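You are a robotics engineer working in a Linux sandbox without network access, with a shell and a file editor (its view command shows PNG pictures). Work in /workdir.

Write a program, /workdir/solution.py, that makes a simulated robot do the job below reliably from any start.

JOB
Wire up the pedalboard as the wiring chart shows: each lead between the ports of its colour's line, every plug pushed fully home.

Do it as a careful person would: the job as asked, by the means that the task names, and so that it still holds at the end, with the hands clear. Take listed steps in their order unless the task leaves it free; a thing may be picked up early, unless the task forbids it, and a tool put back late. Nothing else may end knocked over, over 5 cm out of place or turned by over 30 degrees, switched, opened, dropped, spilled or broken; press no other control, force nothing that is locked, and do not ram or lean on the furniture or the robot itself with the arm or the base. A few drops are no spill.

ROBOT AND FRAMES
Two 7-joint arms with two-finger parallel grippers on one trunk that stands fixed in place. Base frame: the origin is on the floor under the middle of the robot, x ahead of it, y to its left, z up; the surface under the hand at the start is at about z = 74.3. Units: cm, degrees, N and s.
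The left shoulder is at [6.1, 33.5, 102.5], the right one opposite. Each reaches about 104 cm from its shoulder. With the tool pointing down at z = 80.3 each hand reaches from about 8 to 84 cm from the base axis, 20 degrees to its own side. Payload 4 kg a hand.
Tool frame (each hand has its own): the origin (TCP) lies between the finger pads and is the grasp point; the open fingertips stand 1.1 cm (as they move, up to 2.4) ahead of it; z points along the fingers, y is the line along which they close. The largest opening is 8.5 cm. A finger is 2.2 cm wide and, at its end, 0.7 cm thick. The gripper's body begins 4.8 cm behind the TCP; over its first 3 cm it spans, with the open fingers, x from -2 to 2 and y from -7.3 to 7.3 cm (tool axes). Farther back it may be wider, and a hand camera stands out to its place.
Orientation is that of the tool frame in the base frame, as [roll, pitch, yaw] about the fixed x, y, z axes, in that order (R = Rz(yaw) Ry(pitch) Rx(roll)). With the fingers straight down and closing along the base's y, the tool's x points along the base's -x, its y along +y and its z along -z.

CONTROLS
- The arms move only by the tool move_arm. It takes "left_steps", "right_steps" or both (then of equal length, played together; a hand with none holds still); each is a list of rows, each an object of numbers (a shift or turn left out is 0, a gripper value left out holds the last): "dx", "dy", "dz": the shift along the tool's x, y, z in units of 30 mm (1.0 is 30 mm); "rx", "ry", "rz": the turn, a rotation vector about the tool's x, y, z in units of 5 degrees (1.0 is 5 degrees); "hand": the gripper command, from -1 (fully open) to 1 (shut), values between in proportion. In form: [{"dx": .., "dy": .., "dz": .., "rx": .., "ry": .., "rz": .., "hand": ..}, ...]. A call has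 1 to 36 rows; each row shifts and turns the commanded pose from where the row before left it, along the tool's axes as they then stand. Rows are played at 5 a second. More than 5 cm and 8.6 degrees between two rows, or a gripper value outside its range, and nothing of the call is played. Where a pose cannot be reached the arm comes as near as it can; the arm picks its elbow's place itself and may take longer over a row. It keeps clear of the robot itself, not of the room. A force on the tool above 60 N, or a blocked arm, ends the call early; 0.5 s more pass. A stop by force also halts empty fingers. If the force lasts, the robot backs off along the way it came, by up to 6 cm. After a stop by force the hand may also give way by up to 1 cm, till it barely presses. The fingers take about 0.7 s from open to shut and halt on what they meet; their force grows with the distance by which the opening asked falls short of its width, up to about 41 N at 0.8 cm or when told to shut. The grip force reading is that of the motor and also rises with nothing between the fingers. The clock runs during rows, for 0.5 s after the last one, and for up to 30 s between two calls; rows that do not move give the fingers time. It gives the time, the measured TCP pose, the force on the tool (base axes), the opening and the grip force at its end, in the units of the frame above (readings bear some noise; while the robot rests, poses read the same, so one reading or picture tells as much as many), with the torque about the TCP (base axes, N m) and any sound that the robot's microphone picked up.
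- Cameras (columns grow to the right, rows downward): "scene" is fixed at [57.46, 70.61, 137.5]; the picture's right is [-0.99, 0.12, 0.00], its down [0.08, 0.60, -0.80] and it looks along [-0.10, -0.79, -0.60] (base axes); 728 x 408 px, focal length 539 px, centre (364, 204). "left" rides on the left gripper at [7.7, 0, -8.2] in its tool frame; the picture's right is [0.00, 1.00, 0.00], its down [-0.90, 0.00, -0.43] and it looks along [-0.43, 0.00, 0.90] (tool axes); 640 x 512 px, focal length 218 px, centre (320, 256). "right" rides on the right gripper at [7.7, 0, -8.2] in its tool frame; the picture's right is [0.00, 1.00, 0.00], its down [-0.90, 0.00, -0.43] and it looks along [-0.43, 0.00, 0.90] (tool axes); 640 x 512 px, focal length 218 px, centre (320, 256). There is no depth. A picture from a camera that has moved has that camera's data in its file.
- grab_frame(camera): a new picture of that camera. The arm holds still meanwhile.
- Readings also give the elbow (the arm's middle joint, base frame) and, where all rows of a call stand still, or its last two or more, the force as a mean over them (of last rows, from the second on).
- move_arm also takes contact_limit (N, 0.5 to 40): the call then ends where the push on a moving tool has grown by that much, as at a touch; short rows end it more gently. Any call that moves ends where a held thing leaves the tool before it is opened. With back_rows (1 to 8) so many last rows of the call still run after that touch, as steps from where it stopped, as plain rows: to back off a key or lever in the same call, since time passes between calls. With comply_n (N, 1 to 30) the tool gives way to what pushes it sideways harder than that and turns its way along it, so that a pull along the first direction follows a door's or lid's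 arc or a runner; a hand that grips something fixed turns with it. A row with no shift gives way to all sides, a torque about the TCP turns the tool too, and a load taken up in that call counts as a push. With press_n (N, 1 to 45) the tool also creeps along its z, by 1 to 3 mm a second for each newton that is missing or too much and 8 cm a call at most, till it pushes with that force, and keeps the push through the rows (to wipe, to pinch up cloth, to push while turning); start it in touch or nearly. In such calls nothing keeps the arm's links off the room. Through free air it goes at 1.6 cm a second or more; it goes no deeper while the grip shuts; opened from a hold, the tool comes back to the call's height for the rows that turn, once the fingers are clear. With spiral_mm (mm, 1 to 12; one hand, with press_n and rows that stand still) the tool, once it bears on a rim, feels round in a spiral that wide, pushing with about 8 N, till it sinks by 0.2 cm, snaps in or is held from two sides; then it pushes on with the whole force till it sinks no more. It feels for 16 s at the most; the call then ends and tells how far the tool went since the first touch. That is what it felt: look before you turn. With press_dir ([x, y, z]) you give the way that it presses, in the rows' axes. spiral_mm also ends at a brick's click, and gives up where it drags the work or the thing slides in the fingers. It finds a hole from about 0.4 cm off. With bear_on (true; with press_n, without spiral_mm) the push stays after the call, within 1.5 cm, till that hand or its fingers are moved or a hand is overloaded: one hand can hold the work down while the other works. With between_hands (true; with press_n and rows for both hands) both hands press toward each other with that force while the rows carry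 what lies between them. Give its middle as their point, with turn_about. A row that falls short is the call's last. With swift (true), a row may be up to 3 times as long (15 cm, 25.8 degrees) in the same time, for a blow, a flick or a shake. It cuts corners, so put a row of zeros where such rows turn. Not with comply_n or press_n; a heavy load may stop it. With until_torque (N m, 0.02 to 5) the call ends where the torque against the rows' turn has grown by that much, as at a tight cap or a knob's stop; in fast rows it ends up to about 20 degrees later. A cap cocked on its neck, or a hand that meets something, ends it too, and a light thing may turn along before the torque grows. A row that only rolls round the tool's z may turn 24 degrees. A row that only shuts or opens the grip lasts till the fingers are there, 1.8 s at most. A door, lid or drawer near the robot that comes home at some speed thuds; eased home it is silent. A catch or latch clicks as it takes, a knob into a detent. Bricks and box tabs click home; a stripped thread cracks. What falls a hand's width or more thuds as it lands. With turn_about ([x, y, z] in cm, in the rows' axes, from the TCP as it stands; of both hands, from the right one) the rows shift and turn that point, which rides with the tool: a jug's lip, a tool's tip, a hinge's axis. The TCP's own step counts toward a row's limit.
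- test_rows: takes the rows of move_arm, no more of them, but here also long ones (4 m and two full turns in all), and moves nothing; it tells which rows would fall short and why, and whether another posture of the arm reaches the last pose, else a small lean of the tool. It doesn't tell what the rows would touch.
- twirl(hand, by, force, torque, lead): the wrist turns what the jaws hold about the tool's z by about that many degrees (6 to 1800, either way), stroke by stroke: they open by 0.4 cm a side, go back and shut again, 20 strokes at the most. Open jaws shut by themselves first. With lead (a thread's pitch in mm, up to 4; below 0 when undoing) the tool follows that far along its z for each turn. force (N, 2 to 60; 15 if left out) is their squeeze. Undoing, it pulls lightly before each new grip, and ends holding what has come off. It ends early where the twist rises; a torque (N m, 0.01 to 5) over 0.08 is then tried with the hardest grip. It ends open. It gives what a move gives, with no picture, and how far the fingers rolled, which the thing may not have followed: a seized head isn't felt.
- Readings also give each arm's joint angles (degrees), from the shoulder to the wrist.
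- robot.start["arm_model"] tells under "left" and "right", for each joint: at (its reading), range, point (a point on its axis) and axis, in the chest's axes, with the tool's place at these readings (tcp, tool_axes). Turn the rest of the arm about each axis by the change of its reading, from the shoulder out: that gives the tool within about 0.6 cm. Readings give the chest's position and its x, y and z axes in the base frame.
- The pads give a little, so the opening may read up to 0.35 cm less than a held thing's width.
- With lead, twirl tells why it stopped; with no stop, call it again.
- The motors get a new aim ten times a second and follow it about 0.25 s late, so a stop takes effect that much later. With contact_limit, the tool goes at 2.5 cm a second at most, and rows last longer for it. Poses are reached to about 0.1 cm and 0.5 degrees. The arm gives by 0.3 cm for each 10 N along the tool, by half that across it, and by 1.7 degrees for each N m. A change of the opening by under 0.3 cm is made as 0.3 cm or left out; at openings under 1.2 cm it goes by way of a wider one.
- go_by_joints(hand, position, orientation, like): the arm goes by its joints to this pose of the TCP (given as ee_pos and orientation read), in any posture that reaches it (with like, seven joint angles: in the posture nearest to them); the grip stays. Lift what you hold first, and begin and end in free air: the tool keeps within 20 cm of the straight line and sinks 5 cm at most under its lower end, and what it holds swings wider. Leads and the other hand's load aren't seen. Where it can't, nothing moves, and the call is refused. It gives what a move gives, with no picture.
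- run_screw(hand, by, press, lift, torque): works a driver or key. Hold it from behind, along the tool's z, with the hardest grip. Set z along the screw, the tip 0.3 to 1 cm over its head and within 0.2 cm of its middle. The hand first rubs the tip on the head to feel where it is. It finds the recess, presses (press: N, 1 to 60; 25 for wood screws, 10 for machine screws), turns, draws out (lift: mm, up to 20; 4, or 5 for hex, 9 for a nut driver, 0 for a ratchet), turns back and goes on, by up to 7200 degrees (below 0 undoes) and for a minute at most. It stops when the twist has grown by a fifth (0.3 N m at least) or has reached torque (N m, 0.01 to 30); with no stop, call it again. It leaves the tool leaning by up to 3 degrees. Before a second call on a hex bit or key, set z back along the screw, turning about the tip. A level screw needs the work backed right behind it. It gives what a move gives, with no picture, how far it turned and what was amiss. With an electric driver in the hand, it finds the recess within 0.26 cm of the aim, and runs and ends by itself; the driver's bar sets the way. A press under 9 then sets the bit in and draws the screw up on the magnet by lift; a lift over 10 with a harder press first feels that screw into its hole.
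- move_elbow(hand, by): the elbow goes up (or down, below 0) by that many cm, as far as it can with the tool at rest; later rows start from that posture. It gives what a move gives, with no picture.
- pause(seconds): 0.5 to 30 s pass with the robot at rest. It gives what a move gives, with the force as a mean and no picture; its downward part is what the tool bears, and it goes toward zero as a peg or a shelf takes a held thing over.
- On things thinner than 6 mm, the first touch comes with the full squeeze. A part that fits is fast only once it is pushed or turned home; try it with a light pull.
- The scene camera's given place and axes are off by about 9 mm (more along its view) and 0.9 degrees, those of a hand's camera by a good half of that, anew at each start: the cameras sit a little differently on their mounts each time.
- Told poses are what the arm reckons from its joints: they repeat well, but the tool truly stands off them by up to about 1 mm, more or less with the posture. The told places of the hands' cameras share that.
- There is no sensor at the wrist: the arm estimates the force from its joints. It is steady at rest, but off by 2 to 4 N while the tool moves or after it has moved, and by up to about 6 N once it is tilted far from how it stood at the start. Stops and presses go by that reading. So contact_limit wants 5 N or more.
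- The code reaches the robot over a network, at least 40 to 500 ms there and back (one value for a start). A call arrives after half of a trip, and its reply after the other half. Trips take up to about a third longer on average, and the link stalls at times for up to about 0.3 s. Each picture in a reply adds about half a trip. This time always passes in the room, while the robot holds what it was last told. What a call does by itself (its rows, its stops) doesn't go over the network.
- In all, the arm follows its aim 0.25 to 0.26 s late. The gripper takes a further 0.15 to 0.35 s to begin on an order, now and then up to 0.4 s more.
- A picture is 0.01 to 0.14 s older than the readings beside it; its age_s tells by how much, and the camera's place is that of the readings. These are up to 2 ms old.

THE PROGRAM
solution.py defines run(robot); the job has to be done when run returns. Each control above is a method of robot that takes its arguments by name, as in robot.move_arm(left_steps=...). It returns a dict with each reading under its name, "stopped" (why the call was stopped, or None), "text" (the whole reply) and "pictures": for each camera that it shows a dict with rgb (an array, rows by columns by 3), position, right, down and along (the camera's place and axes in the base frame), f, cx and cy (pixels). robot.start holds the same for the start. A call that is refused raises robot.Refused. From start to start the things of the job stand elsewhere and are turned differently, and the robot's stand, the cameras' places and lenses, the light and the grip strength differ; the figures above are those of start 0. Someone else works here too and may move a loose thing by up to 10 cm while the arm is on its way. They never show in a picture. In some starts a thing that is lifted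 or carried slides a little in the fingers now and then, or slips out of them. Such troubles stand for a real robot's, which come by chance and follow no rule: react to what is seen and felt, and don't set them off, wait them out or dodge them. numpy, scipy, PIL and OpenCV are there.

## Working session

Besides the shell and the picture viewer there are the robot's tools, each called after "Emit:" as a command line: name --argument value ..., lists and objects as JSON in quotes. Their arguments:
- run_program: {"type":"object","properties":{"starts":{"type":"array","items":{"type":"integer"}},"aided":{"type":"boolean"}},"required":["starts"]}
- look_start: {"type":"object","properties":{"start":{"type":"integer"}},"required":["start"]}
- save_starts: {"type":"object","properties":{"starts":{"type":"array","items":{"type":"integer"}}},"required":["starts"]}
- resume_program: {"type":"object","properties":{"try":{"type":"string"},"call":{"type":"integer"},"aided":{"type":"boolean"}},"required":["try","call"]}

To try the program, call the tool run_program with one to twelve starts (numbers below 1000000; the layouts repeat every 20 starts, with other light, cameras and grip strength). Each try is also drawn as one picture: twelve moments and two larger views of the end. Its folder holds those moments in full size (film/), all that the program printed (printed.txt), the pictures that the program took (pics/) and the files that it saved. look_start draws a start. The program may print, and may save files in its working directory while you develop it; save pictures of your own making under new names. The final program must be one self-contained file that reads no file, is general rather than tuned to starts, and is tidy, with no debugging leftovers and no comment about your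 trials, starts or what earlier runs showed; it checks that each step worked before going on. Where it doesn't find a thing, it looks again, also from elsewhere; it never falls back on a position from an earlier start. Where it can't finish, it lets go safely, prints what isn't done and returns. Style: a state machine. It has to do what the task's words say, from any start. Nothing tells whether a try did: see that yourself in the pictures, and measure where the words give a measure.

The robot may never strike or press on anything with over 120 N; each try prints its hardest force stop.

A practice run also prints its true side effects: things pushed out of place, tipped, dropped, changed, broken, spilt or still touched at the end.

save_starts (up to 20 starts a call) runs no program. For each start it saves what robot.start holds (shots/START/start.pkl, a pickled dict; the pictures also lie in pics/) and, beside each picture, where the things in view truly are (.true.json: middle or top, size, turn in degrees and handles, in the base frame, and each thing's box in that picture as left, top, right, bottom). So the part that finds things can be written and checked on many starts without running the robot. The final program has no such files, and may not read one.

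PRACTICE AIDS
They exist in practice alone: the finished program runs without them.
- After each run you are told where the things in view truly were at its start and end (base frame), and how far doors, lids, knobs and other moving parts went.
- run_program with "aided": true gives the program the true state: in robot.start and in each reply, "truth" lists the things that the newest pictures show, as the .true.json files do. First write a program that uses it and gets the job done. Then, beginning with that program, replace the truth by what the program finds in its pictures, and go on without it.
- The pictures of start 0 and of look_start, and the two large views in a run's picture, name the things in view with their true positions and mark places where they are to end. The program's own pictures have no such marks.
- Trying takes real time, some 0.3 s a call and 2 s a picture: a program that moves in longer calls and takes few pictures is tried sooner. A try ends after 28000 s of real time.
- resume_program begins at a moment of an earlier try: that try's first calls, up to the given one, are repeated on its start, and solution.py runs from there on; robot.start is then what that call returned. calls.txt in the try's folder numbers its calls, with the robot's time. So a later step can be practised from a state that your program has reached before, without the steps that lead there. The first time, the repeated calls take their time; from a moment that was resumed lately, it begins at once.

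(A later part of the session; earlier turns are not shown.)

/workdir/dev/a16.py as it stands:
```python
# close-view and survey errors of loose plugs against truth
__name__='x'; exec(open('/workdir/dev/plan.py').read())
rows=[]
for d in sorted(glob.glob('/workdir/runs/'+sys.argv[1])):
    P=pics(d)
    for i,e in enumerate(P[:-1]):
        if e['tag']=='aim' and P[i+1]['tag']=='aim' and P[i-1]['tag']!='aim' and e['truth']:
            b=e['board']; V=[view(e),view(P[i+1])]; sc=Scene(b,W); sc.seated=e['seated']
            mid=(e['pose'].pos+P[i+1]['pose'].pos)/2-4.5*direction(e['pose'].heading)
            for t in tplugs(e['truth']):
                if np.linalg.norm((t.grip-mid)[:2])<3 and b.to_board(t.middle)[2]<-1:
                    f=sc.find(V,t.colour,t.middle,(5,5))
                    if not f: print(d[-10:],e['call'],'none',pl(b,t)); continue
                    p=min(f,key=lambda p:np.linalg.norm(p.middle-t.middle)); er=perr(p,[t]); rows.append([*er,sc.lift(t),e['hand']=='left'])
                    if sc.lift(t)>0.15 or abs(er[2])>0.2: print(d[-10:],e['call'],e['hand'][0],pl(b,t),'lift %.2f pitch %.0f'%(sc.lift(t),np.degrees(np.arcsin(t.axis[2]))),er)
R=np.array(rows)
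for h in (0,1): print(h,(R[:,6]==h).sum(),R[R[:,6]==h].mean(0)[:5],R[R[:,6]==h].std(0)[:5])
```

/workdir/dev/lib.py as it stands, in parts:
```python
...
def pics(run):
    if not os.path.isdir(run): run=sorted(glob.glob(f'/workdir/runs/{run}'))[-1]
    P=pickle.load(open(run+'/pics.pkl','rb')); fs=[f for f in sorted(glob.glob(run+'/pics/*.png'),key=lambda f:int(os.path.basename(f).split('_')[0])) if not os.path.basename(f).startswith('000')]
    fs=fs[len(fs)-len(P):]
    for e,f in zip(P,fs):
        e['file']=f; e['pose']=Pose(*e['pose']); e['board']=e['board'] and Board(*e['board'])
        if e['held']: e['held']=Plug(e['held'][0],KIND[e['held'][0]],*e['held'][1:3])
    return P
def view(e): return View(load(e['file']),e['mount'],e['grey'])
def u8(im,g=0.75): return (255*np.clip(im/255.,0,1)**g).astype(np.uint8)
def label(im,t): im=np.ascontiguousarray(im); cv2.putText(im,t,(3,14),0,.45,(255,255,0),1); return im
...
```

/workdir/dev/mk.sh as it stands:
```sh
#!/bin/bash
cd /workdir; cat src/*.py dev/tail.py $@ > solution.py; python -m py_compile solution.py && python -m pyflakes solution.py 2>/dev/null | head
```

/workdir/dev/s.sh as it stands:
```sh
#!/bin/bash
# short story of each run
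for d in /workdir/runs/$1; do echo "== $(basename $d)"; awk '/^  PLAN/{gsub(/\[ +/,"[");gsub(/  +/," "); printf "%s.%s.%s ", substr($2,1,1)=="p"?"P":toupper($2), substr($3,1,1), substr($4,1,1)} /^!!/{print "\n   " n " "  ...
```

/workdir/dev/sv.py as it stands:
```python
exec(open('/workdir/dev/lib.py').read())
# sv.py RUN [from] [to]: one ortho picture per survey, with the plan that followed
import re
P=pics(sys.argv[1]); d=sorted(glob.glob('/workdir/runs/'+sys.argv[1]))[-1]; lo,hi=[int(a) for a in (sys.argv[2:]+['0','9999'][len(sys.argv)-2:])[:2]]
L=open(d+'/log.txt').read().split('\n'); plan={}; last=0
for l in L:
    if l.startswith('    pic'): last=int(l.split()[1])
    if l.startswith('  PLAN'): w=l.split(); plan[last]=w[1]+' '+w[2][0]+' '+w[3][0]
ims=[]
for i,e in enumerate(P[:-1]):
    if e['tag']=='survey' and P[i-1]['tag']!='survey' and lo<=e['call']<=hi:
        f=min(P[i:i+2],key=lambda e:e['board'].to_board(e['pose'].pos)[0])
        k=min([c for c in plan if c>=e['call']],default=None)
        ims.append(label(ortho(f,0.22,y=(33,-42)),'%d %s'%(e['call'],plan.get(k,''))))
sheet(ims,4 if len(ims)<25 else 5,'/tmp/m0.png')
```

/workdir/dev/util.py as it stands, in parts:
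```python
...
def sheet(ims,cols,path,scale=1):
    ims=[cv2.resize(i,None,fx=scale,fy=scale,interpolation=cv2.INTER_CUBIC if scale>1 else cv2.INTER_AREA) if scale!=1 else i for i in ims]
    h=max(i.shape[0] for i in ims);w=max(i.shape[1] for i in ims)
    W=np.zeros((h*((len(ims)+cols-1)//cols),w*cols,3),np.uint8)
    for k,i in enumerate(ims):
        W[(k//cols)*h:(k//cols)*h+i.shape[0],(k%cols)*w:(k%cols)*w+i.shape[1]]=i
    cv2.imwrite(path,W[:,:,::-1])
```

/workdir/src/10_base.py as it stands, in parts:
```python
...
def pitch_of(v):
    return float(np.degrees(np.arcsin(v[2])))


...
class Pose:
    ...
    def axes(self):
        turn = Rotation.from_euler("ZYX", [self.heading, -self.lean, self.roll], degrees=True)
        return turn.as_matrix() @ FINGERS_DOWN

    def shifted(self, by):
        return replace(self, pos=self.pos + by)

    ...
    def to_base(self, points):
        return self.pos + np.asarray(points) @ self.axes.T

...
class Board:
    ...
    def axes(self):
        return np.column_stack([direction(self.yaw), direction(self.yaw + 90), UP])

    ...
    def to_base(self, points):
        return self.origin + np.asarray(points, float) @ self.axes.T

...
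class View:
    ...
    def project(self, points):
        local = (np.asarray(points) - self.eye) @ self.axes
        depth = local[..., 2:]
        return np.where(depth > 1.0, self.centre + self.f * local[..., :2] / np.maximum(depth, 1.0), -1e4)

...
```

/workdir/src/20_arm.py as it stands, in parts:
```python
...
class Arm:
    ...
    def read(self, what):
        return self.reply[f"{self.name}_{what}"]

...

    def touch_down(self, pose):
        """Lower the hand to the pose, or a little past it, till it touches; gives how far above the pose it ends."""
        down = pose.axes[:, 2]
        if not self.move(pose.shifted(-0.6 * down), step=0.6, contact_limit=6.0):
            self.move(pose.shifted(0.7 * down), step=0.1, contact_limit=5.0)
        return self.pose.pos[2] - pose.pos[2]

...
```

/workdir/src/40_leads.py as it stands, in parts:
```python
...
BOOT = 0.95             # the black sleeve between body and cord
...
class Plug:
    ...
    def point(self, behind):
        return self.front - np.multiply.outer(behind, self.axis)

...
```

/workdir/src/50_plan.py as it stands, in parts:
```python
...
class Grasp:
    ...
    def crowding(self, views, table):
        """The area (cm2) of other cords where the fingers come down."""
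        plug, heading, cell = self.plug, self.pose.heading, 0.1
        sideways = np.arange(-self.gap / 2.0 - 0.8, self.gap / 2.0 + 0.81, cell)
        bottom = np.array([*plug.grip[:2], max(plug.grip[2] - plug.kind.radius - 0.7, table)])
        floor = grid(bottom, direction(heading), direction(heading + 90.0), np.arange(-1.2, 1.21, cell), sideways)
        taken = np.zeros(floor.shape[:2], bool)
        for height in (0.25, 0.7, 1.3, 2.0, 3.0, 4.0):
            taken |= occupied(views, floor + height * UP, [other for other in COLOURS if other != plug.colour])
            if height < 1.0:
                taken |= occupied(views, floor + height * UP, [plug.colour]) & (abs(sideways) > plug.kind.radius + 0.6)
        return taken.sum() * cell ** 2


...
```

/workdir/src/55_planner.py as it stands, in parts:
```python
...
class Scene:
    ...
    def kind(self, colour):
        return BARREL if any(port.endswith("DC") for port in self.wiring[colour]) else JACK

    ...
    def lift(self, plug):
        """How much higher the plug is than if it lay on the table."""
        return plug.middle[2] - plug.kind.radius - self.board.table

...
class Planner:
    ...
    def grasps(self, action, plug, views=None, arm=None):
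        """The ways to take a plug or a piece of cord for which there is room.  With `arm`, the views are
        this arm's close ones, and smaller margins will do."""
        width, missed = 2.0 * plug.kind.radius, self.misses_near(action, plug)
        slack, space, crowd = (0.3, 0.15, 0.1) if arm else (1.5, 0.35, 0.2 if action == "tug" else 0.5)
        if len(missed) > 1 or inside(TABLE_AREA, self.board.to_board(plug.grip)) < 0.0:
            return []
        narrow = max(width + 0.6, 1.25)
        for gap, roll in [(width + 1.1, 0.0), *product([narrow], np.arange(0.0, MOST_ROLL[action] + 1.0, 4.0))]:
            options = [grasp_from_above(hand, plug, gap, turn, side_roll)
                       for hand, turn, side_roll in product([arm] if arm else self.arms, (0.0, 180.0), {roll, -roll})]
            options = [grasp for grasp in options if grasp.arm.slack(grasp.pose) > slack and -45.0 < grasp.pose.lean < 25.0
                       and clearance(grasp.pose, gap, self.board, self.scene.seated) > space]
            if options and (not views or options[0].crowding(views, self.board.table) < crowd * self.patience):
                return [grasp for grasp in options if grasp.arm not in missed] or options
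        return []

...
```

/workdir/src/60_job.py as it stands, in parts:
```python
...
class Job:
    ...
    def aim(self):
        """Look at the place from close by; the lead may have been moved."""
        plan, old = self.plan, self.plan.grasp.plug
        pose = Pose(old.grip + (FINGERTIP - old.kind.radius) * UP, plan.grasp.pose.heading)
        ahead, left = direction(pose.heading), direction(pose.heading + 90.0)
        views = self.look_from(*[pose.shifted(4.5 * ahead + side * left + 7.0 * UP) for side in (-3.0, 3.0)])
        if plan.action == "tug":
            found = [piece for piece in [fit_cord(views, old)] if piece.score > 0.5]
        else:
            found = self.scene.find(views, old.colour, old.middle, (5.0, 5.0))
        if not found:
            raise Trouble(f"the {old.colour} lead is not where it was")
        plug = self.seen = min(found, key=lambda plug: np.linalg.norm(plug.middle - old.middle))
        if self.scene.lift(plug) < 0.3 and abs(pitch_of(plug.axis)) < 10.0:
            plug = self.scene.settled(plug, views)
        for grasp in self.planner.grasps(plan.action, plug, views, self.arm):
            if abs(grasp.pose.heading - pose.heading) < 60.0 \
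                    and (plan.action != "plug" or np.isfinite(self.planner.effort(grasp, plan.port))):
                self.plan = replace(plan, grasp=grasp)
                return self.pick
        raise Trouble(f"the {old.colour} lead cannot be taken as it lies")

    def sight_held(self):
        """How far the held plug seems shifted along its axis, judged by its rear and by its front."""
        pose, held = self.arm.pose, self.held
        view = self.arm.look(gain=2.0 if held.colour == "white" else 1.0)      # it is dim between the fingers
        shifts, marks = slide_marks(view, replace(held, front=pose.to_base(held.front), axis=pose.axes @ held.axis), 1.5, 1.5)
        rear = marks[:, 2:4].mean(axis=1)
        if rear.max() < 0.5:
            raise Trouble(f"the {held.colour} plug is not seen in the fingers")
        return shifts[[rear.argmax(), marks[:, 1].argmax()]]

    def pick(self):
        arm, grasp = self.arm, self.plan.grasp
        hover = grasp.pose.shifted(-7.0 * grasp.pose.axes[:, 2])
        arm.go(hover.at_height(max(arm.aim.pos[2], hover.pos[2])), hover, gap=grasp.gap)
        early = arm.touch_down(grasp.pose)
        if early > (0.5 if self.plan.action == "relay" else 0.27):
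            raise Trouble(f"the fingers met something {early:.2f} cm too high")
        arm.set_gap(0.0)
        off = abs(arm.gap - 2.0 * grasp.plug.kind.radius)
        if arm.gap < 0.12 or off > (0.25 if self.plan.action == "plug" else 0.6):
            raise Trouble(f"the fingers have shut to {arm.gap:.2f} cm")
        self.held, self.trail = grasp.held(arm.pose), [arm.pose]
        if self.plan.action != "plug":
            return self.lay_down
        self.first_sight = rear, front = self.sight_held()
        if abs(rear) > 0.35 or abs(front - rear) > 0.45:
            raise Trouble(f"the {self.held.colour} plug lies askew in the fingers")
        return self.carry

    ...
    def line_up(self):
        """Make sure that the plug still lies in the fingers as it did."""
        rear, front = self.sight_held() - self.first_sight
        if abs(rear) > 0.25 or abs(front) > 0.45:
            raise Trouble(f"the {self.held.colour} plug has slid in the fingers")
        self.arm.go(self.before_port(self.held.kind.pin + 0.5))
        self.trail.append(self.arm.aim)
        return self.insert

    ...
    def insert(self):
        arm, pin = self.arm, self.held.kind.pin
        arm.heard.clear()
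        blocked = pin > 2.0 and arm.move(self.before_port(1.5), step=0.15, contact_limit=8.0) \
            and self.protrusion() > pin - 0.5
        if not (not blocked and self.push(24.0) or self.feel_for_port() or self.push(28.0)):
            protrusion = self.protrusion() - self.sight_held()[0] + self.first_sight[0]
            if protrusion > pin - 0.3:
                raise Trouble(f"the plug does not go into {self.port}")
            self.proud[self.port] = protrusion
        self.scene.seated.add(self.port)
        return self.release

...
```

View /tmp/m0.png

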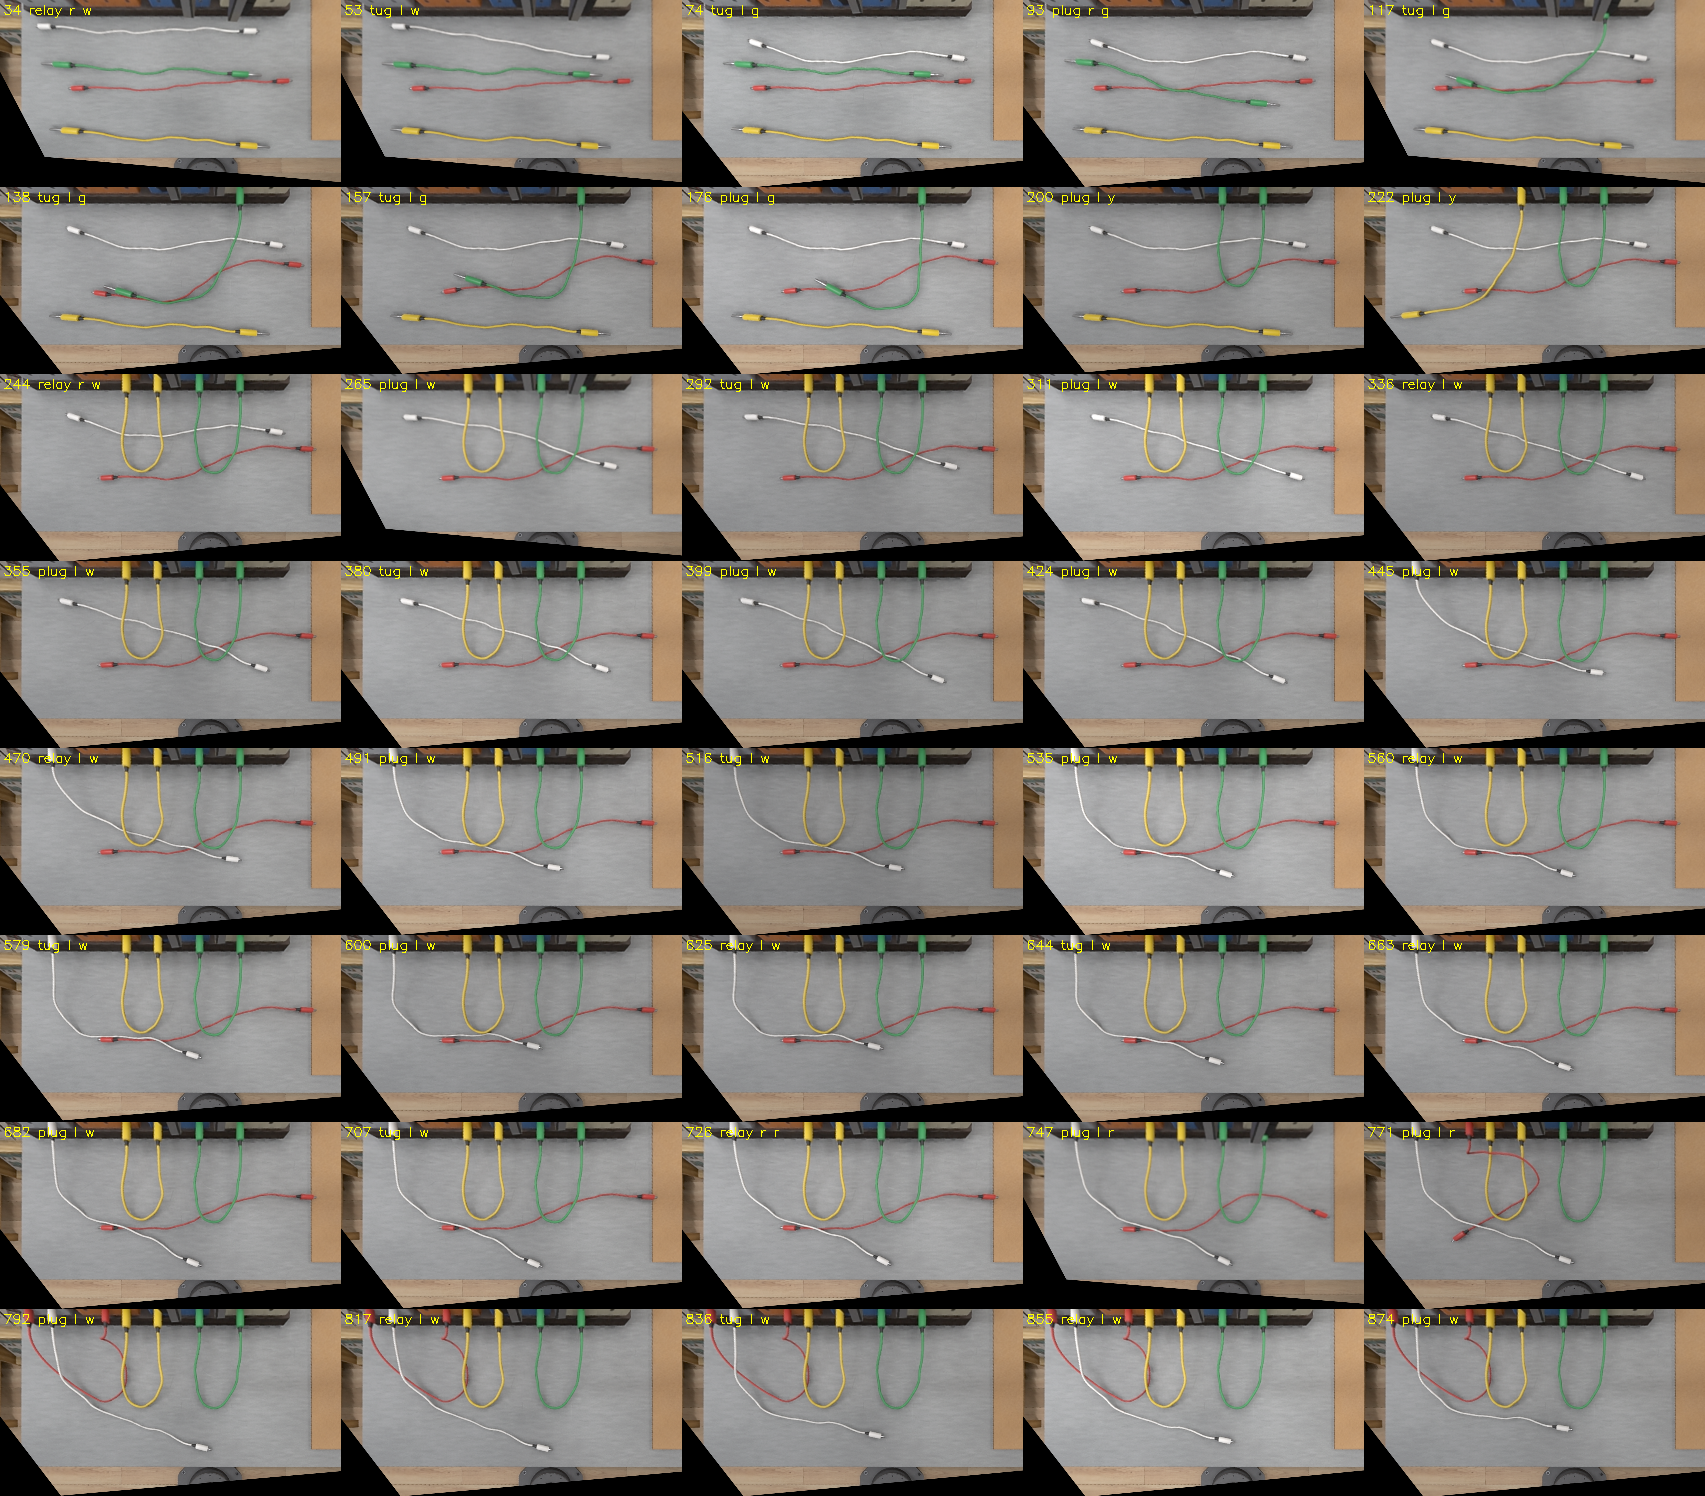

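```bash
cd /workdir && cat dev/a11.py dev/a7.py; grep -h -B3 "SIGHT" runs/015_start2/log.txt | grep "pic\|SIGHT" | tr -s ' ' | tr '\n' ' ' | cut -c1-1500; echo; python dev/a11.py '015_start2' 2>&1 | tail -32
```

```text
exec(open('/workdir/dev/lib.py').read())
# in-hand truth vs belief
def inhand(e):
    h=e['held']; T=[t for t in tplugs(e['truth'] or []) if t.colour==h.colour]
    if not T: return None
    t=min(T,key=lambda t:np.linalg.norm(t.front-e['pose'].to_base(h.front)))
    f=e['pose'].to_tool(t.front); a=t.axis@e['pose'].axes
    return np.array([(f-h.front)@h.axis,f[1],(f-h.front)[2],np.degrees(np.arcsin(-a[2]))])
if __name__=='__main__':
  for r in sys.argv[1:]:
    for d in sorted(glob.glob(f'/workdir/runs/{r}')):
        out=[]
        for e in pics(d):
            if e['tag']=='pick': out.append('\n  %d %s'%(e['call'],e['held'].colour[0]))
            if e['tag'] in('pick','line_up','insert') and e['held']: out.append(' %s%s'%(e['tag'][0],inhand(e)))
        print(d[-12:],''.join(out))
exec(open('/workdir/dev/lib.py').read())
P=pics(sys.argv[1]); ims=[]
for e in P:
    if e['tag'] in sys.argv[2:]:
        v=view(e); im=cv2.resize(u8(v.rgb[200:420,275:365][::-1,::-1]),None,fx=2,fy=2,interpolation=cv2.INTER_CUBIC)
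        ims.append(label(im,'%d %s'%(e['call'],e['tag'])))
sheet(ims,11,'/tmp/m0.png')
 pic 106  SIGHT [0. 0.06]  pic 109  SIGHT [-0.12 0.04]  pic 187  SIGHT [0.14 0.48]  pic 190  SIGHT [0.12 0.62]  pic 211  SIGHT [ 0.02 -0.16]  pic 214  SIGHT [ 0.14 -0.14]  pic 233  SIGHT [-0.06 0.1 ]  pic 236  SIGHT [-0.1 0.12]  pic 278  SIGHT [ 0.16 -0.82]  pic 322  SIGHT [ 0.16 -0.92]  pic 366  SIGHT [ 0.26 -0.88]  pic 410  SIGHT [ 0.08 -0.58]  pic 435  SIGHT [0. 0.08]  pic 438  SIGHT [-0.06 0.04]  pic 456  SIGHT [ 0.2 -0.92]  pic 502  SIGHT [ 0.08 -0.56]  pic 546  SIGHT [ 0.26 -0.88]  pic 611  SIGHT [ 0.08 -0.54]  pic 693  SIGHT [ 0.06 -0.58]  pic 760  SIGHT [ 0.08 -0.2 ]  pic 764  SIGHT [ 0.12 -0.16]  pic 782  SIGHT [-0.02 0.02]  pic 785  SIGHT [-0.16 -0.06]  pic 803  SIGHT [ 0.1 -0.52]  pic 885  SIGHT [ 0.02 -0.18]  pic 888  SIGHT [ 0.1 -0.52] 

s/015_start2 
  106 g p[-0.08  0.07 -0.08 -0.09] l[-0.06 -0.07 -0.07 -0.2 ]
  187 g p[-0.06  0.02 -0.4   1.56] l[-0.07  0.02 -0.48  2.9 ]
  211 y p[ 0.12 -0.04  0.02 -0.  ] l[ 0.2  -0.12  0.    0.  ]
  233 y p[-0.1  -0.05 -0.1   1.68] l[-0.09  0.08 -0.05  0.3 ]
  278 w p[ 0.02  0.03 -0.16  5.6 ]
  322 w p[-0.    0.01 -0.39 10.4 ]
  366 w p[ 0.02 -0.02 -0.33 10.3 ]
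  410 w p[ 0.03  0.   -0.14  2.66]
  435 w p[ 0.02 -0.05 -0.08  0.4 ] l[-0.07  0.1  -0.   -0.1 ]
  456 w p[-0.   -0.   -0.38 10.6 ]
  502 w p[ 0.09 -0.1  -0.08 -0.  ]
  546 w p[-0.02  0.07 -0.31 10.6 ]
  611 w p[ 0.03 -0.07 -0.08 -0.29]
  693 w p[ 0.05  0.1  -0.08  0.01]
  760 r p[ 0.1  -0.09 -0.08 -0.  ] l[ 0.13 -0.1  -0.01 -0.  ]
  782 r p[ 0.01 -0.04 -0.08 -0.  ] l[-0.15  0.13  0.12 -2.83]
  803 w p[ 0.13  0.05 -0.08 -0.1 ]
  885 w p[ 0.1  -0.03 -0.08 -0.1 ] l[ 0.18 -0.14 -0.09 -0.1 ]
```

```bash
cd /workdir && python dev/a16.py '015*'; cat > dev/a7.py <<'E'
exec(open('/workdir/dev/lib.py').read())
ims=[]
for a in sys.argv[1:]:
  run,*calls=a.split(':')
  for e in pics(run):
    if str(e['call']) in calls or e['tag'] in calls:
        v=view(e); h=e['held']; p=replace(h,front=e['pose'].to_base(h.front),axis=e['pose'].axes@h.axis)
        im=cv2.resize(u8(v.rgb[220:400,280:360]),None,fx=3,fy=3,interpolation=cv2.INTER_CUBIC)
        for s in (-h.kind.pin,0,h.kind.body,h.kind.body+BOOT):
            u=(v.project(p.point(s))-[280,220]+0.5)*3-0.5; cv2.line(im,(int(u[0])-60,int(u[1])),(int(u[0])-45,int(u[1])),(0,255,255),1)
        ims.append(label(im,'%d %s'%(e['call'],e['tag'])))
sheet(ims,8,'/tmp/m0.png')
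E
python dev/a7.py 015_start2:278:322:502:611:885:888:435:760
```

```text
015_start2 180 l g[-19.6  -0.8  -3.5] h62 s0.00 lift 0.35 pitch 2 [ 0.08  0.08 -0.07 -1.05 -0.83]
015_start2 428 l w[-6.  18.2 -3.9] h79 s0.00 lift 0.08 pitch 0 [ 0.06  0.07 -0.38 -0.33 -1.97]
015_start2 753 l r[-17.1 -32.2  -3.9] h-114 s0.00 lift 0.08 pitch 0 [-0.12 -0.09 -0.21  1.76 -0.8 ]
015_start7 136 r g[-17.3  10.7  -3.8] h85 s0.00 lift 0.06 pitch 0 [-0.02 -0.07 -0.23 -0.12 -0.36]
0 15 [ 0.01  0.   -0.02  0.59  0.31] [0.05 0.05 0.08 0.93 1.82]
1 32 [-0.01 -0.05 -0.07 -0.04 -2.72] [0.08 0.07 0.1  1.09 5.07]
```

View /tmp/m0.png

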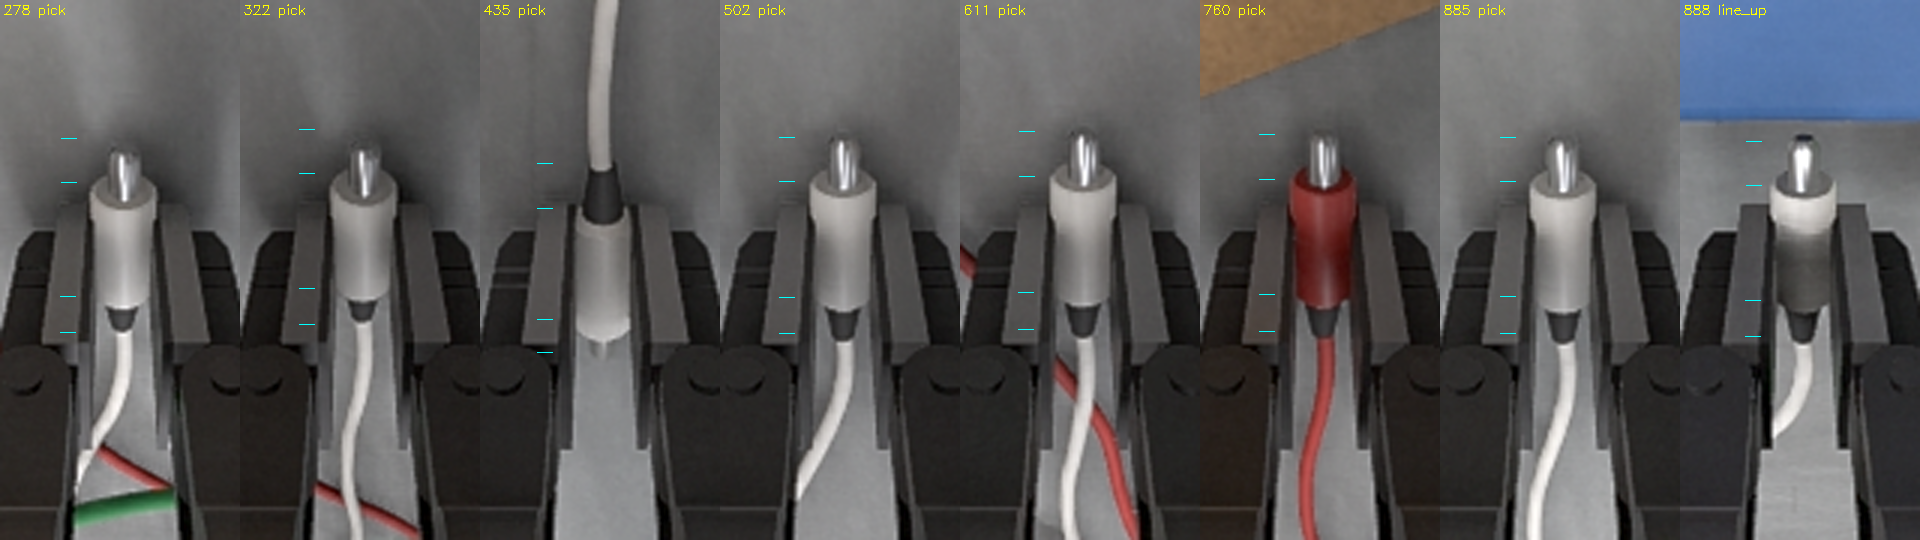

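```bash
cd /workdir && cat > dev/ed.py <<'E'
def sub(f,a,b,n=1):
    import glob
    f=glob.glob(f'/workdir/src/{f}*')[0]; s=open(f).read(); assert a in s,(f,a); open(f,'w').write(s.replace(a,b,n))
E
python - <<'E'
exec(open('/workdir/dev/ed.py').read())
sub('20','''    def touch_down(self, pose):
        """Lower the hand to the pose, or a little past it, till it touches; gives how far above the pose it ends."""''','''    def touch_down(self, pose, past=0.7):
        """Lower the hand to the pose, or a little past it, till it touches; gives how far above the pose it ends."""''')
sub('20','pose.shifted(0.7 * down)','pose.shifted(past * down)')
sub('50','-self.gap / 2.0 - 0.8, self.gap / 2.0 + 0.81','-self.gap / 2.0 - 0.6, self.gap / 2.0 + 0.61')
sub('55','(0.3, 0.15, 0.1) if arm else (1.5, 0.35, 0.2 if action == "tug" else 0.5)','(0.3, 0.15, 0.15) if arm else (1.5, 0.35, 0.2 if action == "tug" else 0.7)')
sub('60','for side in (-3.0, 3.0)','for side in (-4.5, 4.5)')
sub('60','if self.scene.lift(plug) < 0.3 and abs(pitch_of(plug.axis)) < 10.0:','if self.scene.lift(plug) < 0.22:')
sub('60','''        """How far the held plug seems shifted along its axis, judged by its rear and by its front."""''','''        """How far the held plug seems shifted along its axis, judged by its rear end."""''')
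sub('60','return shifts[[rear.argmax(), marks[:, 1].argmax()]]','return shifts[rear.argmax()]')
sub('60','early = arm.touch_down(grasp.pose)','early = arm.touch_down(grasp.pose, past=0.15 if self.scene.lift(grasp.plug) > 0.1 else 0.7)')
sub('60','''        self.first_sight = rear, front = self.sight_held()
        if abs(rear) > 0.35 or abs(front - rear) > 0.45:''','''        self.first_sight = self.sight_held()
        if abs(self.first_sight) > 0.35:''')
sub('60','''        rear, front = self.sight_held() - self.first_sight
        if abs(rear) > 0.25 or abs(front) > 0.45:''','''        if abs(self.sight_held() - self.first_sight) > 0.25:''')
sub('60','self.sight_held()[0] + self.first_sight[0]','self.sight_held() + self.first_sight')
E
dev/mk.sh; grep -h -A5 "STATE pick" runs/015*/log.txt | grep -E "^ +[0-9]+ . 1  " | awk '{for(i=1;i<=NF;i++) if($i=="gap") printf "%s ",$(i+1)}' | tr ' ' '\n' | sort -n | uniq -c | tr '\n' ';' | tr -s ' '; grep -A7 "STATE pick" runs/015_start2/log.txt | head -8 | cut -c1-200;  grep -A8 "STATE lay_down" runs/015_start2/log.txt | head -8 | cut -c1-200
```

```text
 1 0.16; 1 0.17; 4 0.2; 1 0.27; 3 0.28; 1 0.29; 1 0.31; 1 0.33; 1 0.35; 2 0.36; 1 0.39; 1 0.4; 1 0.43; 1 1.04; 1 1.08; 3 1.12; 21 1.15; 8 1.16; 1 1.33; 4 1.35; 4 1.36; 4 1.37;STATE pick
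    41 r 6  t59 [ -7.1  -21.44   4.8 ] h-91 l0 r20 F [ 0.7 -2.  -1.6] gap 1.68    
    42 r 11 {'cont': 6.0} t62 [ -5.   -21.51  -1.28] h-91 l0 r20 F [ 0.7 -1.1 -0.4] gap 1.68    
    43 r 13 {'cont': 5.0} t65 [ -4.72 -21.48  -1.77] h-91 l0 r20 F [ 0.5 -1.8 -1.1] gap 1.68  stopped in row 10 (right hand): the force on the tool changed by as much as was asked; the commanded pose 
    44 r 1  t67 [ -4.69 -21.5   -1.64] h-91 l0 r20 F [ 1.1 -0.6 -0.2] gap 1.04    
STATE lay_down
    45 r 1 {'cont': 9.0} t68 [ -5.4  -21.5   -0.13] h-91 l0 r20 F [ 0.7 -1.  -3.7] gap 1.01    
    46 r 4 {'cont': 9.0} t71 [ -9.51 -24.05  -0.35] h-92 l-0 r-0 F [ 1.   0.7 -1.3] gap 1.01    
STATE lay_down
    45 r 1 {'cont': 9.0} t68 [ -5.4  -21.5   -0.13] h-91 l0 r20 F [ 0.7 -1.  -3.7] gap 1.01    
    46 r 4 {'cont': 9.0} t71 [ -9.51 -24.05  -0.35] h-92 l-0 r-0 F [ 1.   0.7 -1.3] gap 1.01    
    47 r 2 {'cont': 6.0} t72 [ -9.54 -24.08  -1.48] h-92 l-0 r0 F [ 1.2 -0.3  0.3] gap 1.01    
    48 r 13 {'cont': 5.0} t74 [ -9.54 -24.09  -1.48] h-92 l-0 r-0 F [ 1.1 -0.4  0.5] gap 1.01  stopped in row 4 (right hand): the force on the tool changed by as much as was asked; the commanded pose 
STATE release
    49 r 1  t74 [ -9.54 -24.09  -1.48] h-92 l-0 r-0 F [ 1.  -0.5  0.3] gap 1.01    
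    50 r 1  t76 [ -9.54 -24.09  -1.48] h-92 l-0 r-0 F [ 0.9 -0.5  0. ] gap 1.68    
```

Emit:
run_program --starts '[1,3,6,8,9,10]' --aided true

```text
start 1: the program ran to its end; ended at 532 s after 253 calls; force stops 0; side effects: none; picture: runs/016_start1/film.png
truly, at the start (base frame, cm): yellow patch lead middle [34.8, -0.8, 74.3]; yellow plug middle [33.0, 19.5, 74.6], turned 13.0 degrees; yellow plug middle [36.9, -21.1, 74.6], turned 26.0 degrees; green patch lead middle [46.2, -1.5, 74.3]; green plug middle [46.8, 18.9, 74.6], turned 10.0 degrees; green plug middle [45.8, -21.9, 74.6], turned 6.0 degrees; red power lead middle [42.5, -8.3, 74.3]; red plug middle [41.7, 14.1, 74.6], turned 75.0 degrees; red plug middle [43.5, -30.6, 74.6], turned 13.0 degrees; white power lead middle [52.2, -6.3, 74.3]; white plug middle [55.1, 15.9, 74.6], turned 6.0 degrees; white plug middle [49.5, -28.5, 74.6], turned 0.0 degrees
truly, at the end (base frame, cm): yellow patch lead middle [47.7, -0.2, 76.6]; yellow plug middle [59.1, 2.0, 78.5], turned 140.0 degrees; yellow plug middle [59.1, -4.0, 78.5], turned 33.0 degrees; green patch lead middle [47.6, -15.2, 76.6]; green plug middle [59.1, -12.0, 78.5], turned -125.0 degrees; green plug middle [59.1, -19.8, 78.5], turned -56.0 degrees; red power lead middle [47.6, 11.5, 76.5]; red plug middle [58.6, 20.7, 78.5], turned 90.0 degrees; red plug middle [58.6, 6.0, 78.5], turned 118.0 degrees; white power lead middle [48.5, 3.4, 76.2]; white plug middle [58.6, 16.3, 78.5], turned 90.0 degrees; white plug middle [58.6, -8.0, 78.5], turned -78.0 degrees; blue duster middle [53.4, -63.1, 76.4], its own corners [[57.3, -61.2, 74.4], [50.9, -53.4, 74.4], [59.6, -62.8, 76.7], [49.6, -74.9, 74.4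]], 22% lying open; cleaner bottle middle [38.5, -83.4, 79.4], turned -90.0 degrees; fret oil bottle middle [55.5, -83.4, 79.4], turned -90.0 degrees
seated 8 moves 9 setbacks 0 t 531.7

start 3: the program ran to its end; ended at 850 s after 348 calls; force stops 0; side effects: none; picture: runs/016_start3/film.png
truly, at the start (base frame, cm): yellow patch lead middle [36.9, 2.9, 74.3]; yellow plug middle [38.1, 23.2, 74.6], turned 4.0 degrees; yellow plug middle [36.0, -17.5, 74.6], turned 17.0 degrees; green patch lead middle [52.1, -3.2, 74.5]; green plug middle [47.9, 16.8, 74.6], turned -170.0 degrees; green plug middle [56.6, -23.1, 74.6], turned 18.0 degrees; red power lead middle [41.5, 6.9, 74.3]; red plug middle [42.5, 29.2, 74.6], turned 70.0 degrees; red plug middle [40.7, -15.5, 74.6], turned 9.0 degrees; white power lead middle [53.8, -0.7, 74.3]; white plug middle [55.2, 21.6, 74.6], turned 10.0 degrees; white plug middle [52.7, -23.0, 74.6], turned 2.0 degrees; wiring chart middle [81.4, 2.0, 91.1], turned -91.0 degrees
truly, at the end (base frame, cm): yellow patch lead middle [47.7, 4.7, 76.6]; yellow plug middle [59.1, 7.0, 78.5], turned 92.0 degrees; yellow plug middle [59.1, 1.0, 78.5], turned 67.0 degrees; green patch lead middle [47.6, -9.8, 76.7]; green plug middle [59.1, -7.0, 78.5], turned 176.0 degrees; green plug middle [59.1, -14.8, 78.5], turned 89.0 degrees; red power lead middle [47.6, 17.3, 76.3]; red plug middle [58.6, 25.7, 78.5], turned 90.0 degrees; red plug middle [58.6, 11.0, 78.5], turned -98.0 degrees; white power lead middle [48.5, 8.9, 76.2]; white plug middle [58.6, 21.3, 78.5], turned 91.0 degrees; white plug middle [58.6, -3.0, 78.5], turned 37.0 degrees; blue duster middle [53.4, -58.1, 76.4], its own corners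 [[57.3, -56.2, 74.4], [50.9, -48.4, 74.4], [59.6, -57.8, 76.7], [49.6, -69.9, 74.4]], 22% lying open; cleaner bottle middle [38.5, -78.4, 79.4], turned -90.0 degrees; polish bottle middle [47.0, -78.4, 79.4], turned -90.0 degrees; fret oil bottle middle [55.5, -78.4, 79.4], turned -90.0 degrees
seated 8 moves 15 setbacks 3 t 850.2

start 6: the program ran to its end; ended at 1033 s after 549 calls; force stops 0; side effects: none; picture: runs/016_start6/film.png
truly, at the start (base frame, cm): yellow patch lead middle [37.4, 11.1, 74.3]; yellow plug middle [35.9, 31.5, 74.6], turned 12.0 degrees; yellow plug middle [39.3, -9.2, 74.6], turned 25.0 degrees; green patch lead middle [61.4, 2.7, 74.3]; green plug middle [60.8, 23.1, 74.6], turned 13.0 degrees; green plug middle [62.1, -17.6, 74.6], turned 9.0 degrees; red power lead middle [42.8, 6.7, 74.3]; red plug middle [41.9, 29.0, 74.6], turned 75.0 degrees; red plug middle [44.1, -15.6, 74.6], turned 14.0 degrees; white power lead middle [58.5, 11.0, 74.3]; white plug middle [59.4, 33.3, 74.6], turned 11.0 degrees; white plug middle [57.9, -11.4, 74.6], turned 6.0 degrees
truly, at the end (base frame, cm): yellow patch lead middle [52.7, 9.8, 76.9]; yellow plug middle [64.1, 12.0, 78.5], turned -98.0 degrees; yellow plug middle [64.1, 6.0, 78.5], turned 55.0 degrees; green patch lead middle [52.5, -5.3, 76.7]; green plug middle [64.1, -2.0, 78.5], turned 100.0 degrees; green plug middle [64.1, -9.8, 78.5], turned -79.0 degrees; red power lead middle [52.6, 22.6, 76.2]; red plug middle [63.6, 30.7, 78.5], turned 90.0 degrees; red plug middle [63.6, 16.0, 78.5], turned 24.0 degrees; white power lead middle [53.4, 14.1, 76.3]; white plug middle [63.6, 26.3, 78.5], turned 90.0 degrees; white plug middle [63.6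, 2.0, 78.5], turned 90.0 degrees; cleaner bottle middle [43.5, -73.4, 79.4], turned -90.0 degrees; blue duster middle [58.3, -53.1, 76.4], its own corners [[62.3, -51.2, 74.4], [55.9, -43.4, 74.4], [64.6, -52.8, 76.7], [54.5, -64.9, 74.4]], 22% lying open; polish bottle middle [52.0, -73.4, 79.4], turned -90.0 degrees
seated 8 moves 26 setbacks 10 t 1033.1

start 8: the program ran to its end; ended at 600 s after 271 calls; force stops 0; side effects: none; picture: runs/016_start8/film.png
truly, at the start (base frame, cm): yellow patch lead middle [35.7, -9.8, 74.3]; yellow plug middle [37.1, 10.6, 74.6], turned 4.0 degrees; yellow plug middle [34.6, -30.1, 74.6], turned 17.0 degrees; green patch lead middle [47.5, -5.7, 74.3]; green plug middle [47.4, 14.7, 74.6], turned 12.0 degrees; green plug middle [47.9, -26.1, 74.6], turned 8.0 degrees; red power lead middle [43.2, -7.5, 74.3]; red plug middle [42.6, 14.8, 74.6], turned 74.0 degrees; red plug middle [44.1, -29.9, 74.6], turned 13.0 degrees; white power lead middle [54.0, -7.2, 74.3]; white plug middle [54.3, 15.2, 74.6], turned 13.0 degrees; white plug middle [54.1, -29.5, 74.6], turned 7.0 degrees; blue duster middle [53.4, -68.1, 76.4], its own corners [[57.3, -66.2, 74.4], [50.9, -58.4, 74.4], [59.6, -67.8, 76.7], [49.6, -79.9, 74.4]], 22% lying open
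truly, at the end (base frame, cm): yellow patch lead middle [47.7, -5.2, 76.6]; yellow plug middle [59.1, -3.0, 78.5], turned 113.0 degrees; yellow plug middle [59.1, -9.0, 78.5], turned 17.0 degrees; green patch lead middle [47.6, -20.3, 76.7]; green plug middle [59.1, -17.0, 78.5], turned 90.0 degrees; green plug middle [59.1, -24.8, 78.5], turned 41.0 degrees; red power lead middle [47.6, 6.7, 76.3]; red plug middle [58.6, 15.7, 78.5], turned 90.0 degrees; red plug middle [58.6, 1.0, 78.5], turned -102.0 degrees; white power lead middle [48.4, -0.9, 76.2]; white plug middle [58.6, 11.3, 78.5], turned 90.0 degrees; white plug middle [58.6, -13.0, 78.5], turned 86.0 degrees; blue duster middle [53.4, -68.1, 76.4], its own corners [[57.3, -66.2, 74.4], [50.9, -58.4, 74.4], [59.6, -67.8, 76.7], [49.6, -79.9, 74.4]], 22% lying open; cleaner bottle middle [38.5, -88.4, 79.4], turned -90.0 degrees; fret oil bottle middle [55.5, -88.4, 79.4], turned -90.0 degrees
seated 8 moves 10 setbacks 0 t 600.0

start 9: the program ran to its end; ended at 495 s after 241 calls; force stops 0; side effects: none; picture: runs/016_start9/film.png
truly, at the start (base frame, cm): yellow patch lead middle [30.4, 5.0, 74.4]; yellow plug middle [33.0, 25.2, 74.7], turned 86.0 degrees; yellow plug middle [28.2, -15.3, 74.6], turned 3.0 degrees; green patch lead middle [41.6, 9.0, 74.3]; green plug middle [40.5, 29.4, 74.6], turned 14.0 degrees; green plug middle [42.8, -11.3, 74.6], turned 10.0 degrees; red power lead middle [33.3, 13.3, 74.3]; red plug middle [31.0, 35.6, 74.6], turned 39.0 degrees; red plug middle [35.9, -8.9, 74.6], turned 18.0 degrees; white power lead middle [44.8, 6.1, 74.3]; white plug middle [43.6, 28.4, 74.6], turned 17.0 degrees; white plug middle [46.3, -16.3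, 74.6], turned 11.0 degrees
truly, at the end (base frame, cm): yellow patch lead middle [42.7, 14.7, 76.6]; yellow plug middle [54.1, 17.0, 78.5], turned 93.0 degrees; yellow plug middle [54.1, 11.0, 78.5], turned -62.0 degrees; green patch lead middle [42.6, -0.3, 76.6]; green plug middle [54.1, 3.0, 78.5], turned 118.0 degrees; green plug middle [54.1, -4.8, 78.5], turned -69.0 degrees; red power lead middle [42.7, 27.3, 76.3]; red plug middle [53.6, 35.7, 78.5], turned 90.0 degrees; red plug middle [53.6, 21.0, 78.5], turned 84.0 degrees; white power lead middle [43.5, 18.8, 76.2]; white plug middle [53.6, 31.3, 78.5], turned 90.0 degrees; white plug middle [53.6, 7.0, 78.5], turned 72.0 degrees; polish bottle middle [42.0, -68.4, 79.4], turned -90.0 degrees; cleaner bottle middle [33.5, -68.4, 79.4], turned -90.0 degrees; blue duster middle [48.3, -48.1, 76.4], its own corners [[52.3, -46.2, 74.4], [45.9, -38.4, 74.4], [54.6, -47.8, 76.7], [44.5, -59.9, 74.4]], 22% lying open; fret oil bottle middle [50.5, -68.4, 79.4], turned -90.0 degrees
seated 8 moves 9 setbacks 1 t 494.8

start 10: the program ran to its end; ended at 557 s after 261 calls; force stops 0; side effects: none; picture: runs/016_start10/film.png
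truly, at the start (base frame, cm): yellow patch lead middle [35.3, 10.7, 74.3]; yellow plug middle [35.3, 31.1, 74.6], turned 8.0 degrees; yellow plug middle [35.6, -9.7, 74.6], turned 21.0 degrees; green patch lead middle [46.6, 12.1, 74.3]; green plug middle [45.6, 32.5, 74.6], turned 14.0 degrees; green plug middle [47.7, -8.2, 74.6], turned 10.0 degrees; red power lead middle [42.6, 2.7, 74.3]; red plug middle [43.5, 25.1, 74.6], turned 70.0 degrees; red plug middle [42.1, -19.7, 74.6], turned 9.0 degrees; white power lead middle [52.4, 5.4, 74.3]; white plug middle [53.4, 27.7, 74.6], turned 11.0 degrees; white plug middle [51.6, -17.0, 74.6], turned 5.0 degrees
truly, at the end (base frame, cm): yellow patch lead middle [47.8, 9.8, 76.5]; yellow plug middle [59.1, 12.0, 78.5], turned 106.0 degrees; yellow plug middle [59.1, 6.0, 78.5], turned 72.0 degrees; green patch lead middle [47.6, -5.3, 76.6]; green plug middle [59.1, -2.0, 78.5], turned 92.0 degrees; green plug middle [59.1, -9.8, 78.5], turned -43.0 degrees; red power lead middle [47.7, 21.5, 76.4]; red plug middle [58.6, 30.7, 78.5], turned 90.0 degrees; red plug middle [58.6, 16.0, 78.5], turned 90.0 degrees; white power lead middle [48.5, 14.0, 76.2]; white plug middle [58.6, 26.3, 78.5], turned 90.0 degrees; white plug middle [58.6, 2.0, 78.5], turned -71.0 degrees; blue duster middle [53.3, -53.1, 76.4], its own corners [[57.3, -51.2, 74.4], [50.9, -43.4, 74.4], [59.6, -52.8, 76.7], [49.5, -64.9, 74.4]], 22% lying open; cleaner bottle middle [38.5, -73.4, 79.4], turned -90.0 degrees; polish bottle middle [47.0, -73.4, 79.4], turned -90.0 degrees; fret oil bottle middle [55.5, -73.4, 79.4], turned -90.0 degrees
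seated 8 moves 10 setbacks 1 t 556.4
```

```bash
cd /workdir && dev/s.sh '016*' | grep -v "^$"; python dev/sv.py 016_start6
```

```text
== 016_start1
RELAY.l.w P.r.g P.l.g P.r.y spiral(124) P.l.y P.r.w P.l.w P.r.r P.l.r 
     SEATS {'-0.05, '-0.09, '-0.06, '-0.06, '-0.07, '-0.08, '-0.04, '-0.02}
== 016_start10
P.r.g TUG.l.g 
   67 !! pick: the fingers met something 0.34 cm too high
TUG.l.g P.l.g P.r.y P.l.y P.r.w P.l.w P.r.r P.l.r 
     SEATS {'-0.07, '-0.09, '-0.04, '-0.04, '-0.08, '-0.06, '-0.0, '-0.04}
== 016_start3
RELAY.l.w TUG.l.g 
   64 !! pick: the fingers met something 0.34 cm too high
RELAY.r.w TUG.r.g RELAY.r.g 
   115 !! aim: the green lead cannot be taken as it lies
RELAY.l.g 
   129 !! aim: the green lead cannot be taken as it lies
P.l.g TUG.l.g P.r.g P.r.y spiral(219) P.l.y P.r.w P.l.w P.r.r P.l.r 
     SEATS {'-0.04, '-0.05, '-0.04, '-0.06, '-0.05, '-0.06, '-0.03, '-0.02}
== 016_start6
RELAY.l.g TUG.l.g RELAY.l.g 
   84 !! pick: the fingers met something 1.05 cm too high
RELAY.l.w RELAY.r.g 
   120 !! pick: the fingers met something 0.70 cm too high
RELAY.r.w 
   134 !! pick: the fingers met something 1.08 cm too high
TUG.r.g P.r.g 
   168 !! aim: the green lead cannot be taken as it lies
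P.l.g 
   186 !! aim: the green lead cannot be taken as it lies
RELAY.l.g 
   198 !! aim: the green lead cannot be taken as it lies
P.l.g RELAY.r.g 
   234 !! aim: the green lead cannot be taken as it lies
TUG.r.g P.r.g spiral(286) P.r.y P.l.y P.r.w 
   349 !! aim: the white lead cannot be taken as it lies
P.l.w 
   363 !! aim: the white lead cannot be taken as it lies
RELAY.l.w 
   375 !! aim: the white lead cannot be taken as it lies
TUG.l.w P.r.w P.l.w P.l.r TUG.l.r TUG.l.r P.l.r 
     SEATS {'-0.1, '-0.07, '-0.08, '-0.04, '-0.05, '-0.08, '-0.03, '0.02}
== 016_start8
RELAY.l.w RELAY.r.w P.r.g P.l.g spiral(119) P.r.y P.l.y P.r.w P.l.w P.r.r P.l.r 
     SEATS {'-0.09, '-0.08, '-0.04, '-0.02, '-0.07, '-0.06, '-0.03, '-0.0}
== 016_start9
P.r.g P.l.g P.r.y P.l.y 
   115 !! pick: the fingers met something 0.34 cm too high
P.l.y P.r.w P.l.w P.r.r P.l.r 
     SEATS {'-0.05, '-0.08, '-0.04, '-0.06, '-0.07, '-0.06, '-0.03, '-0.0}
```

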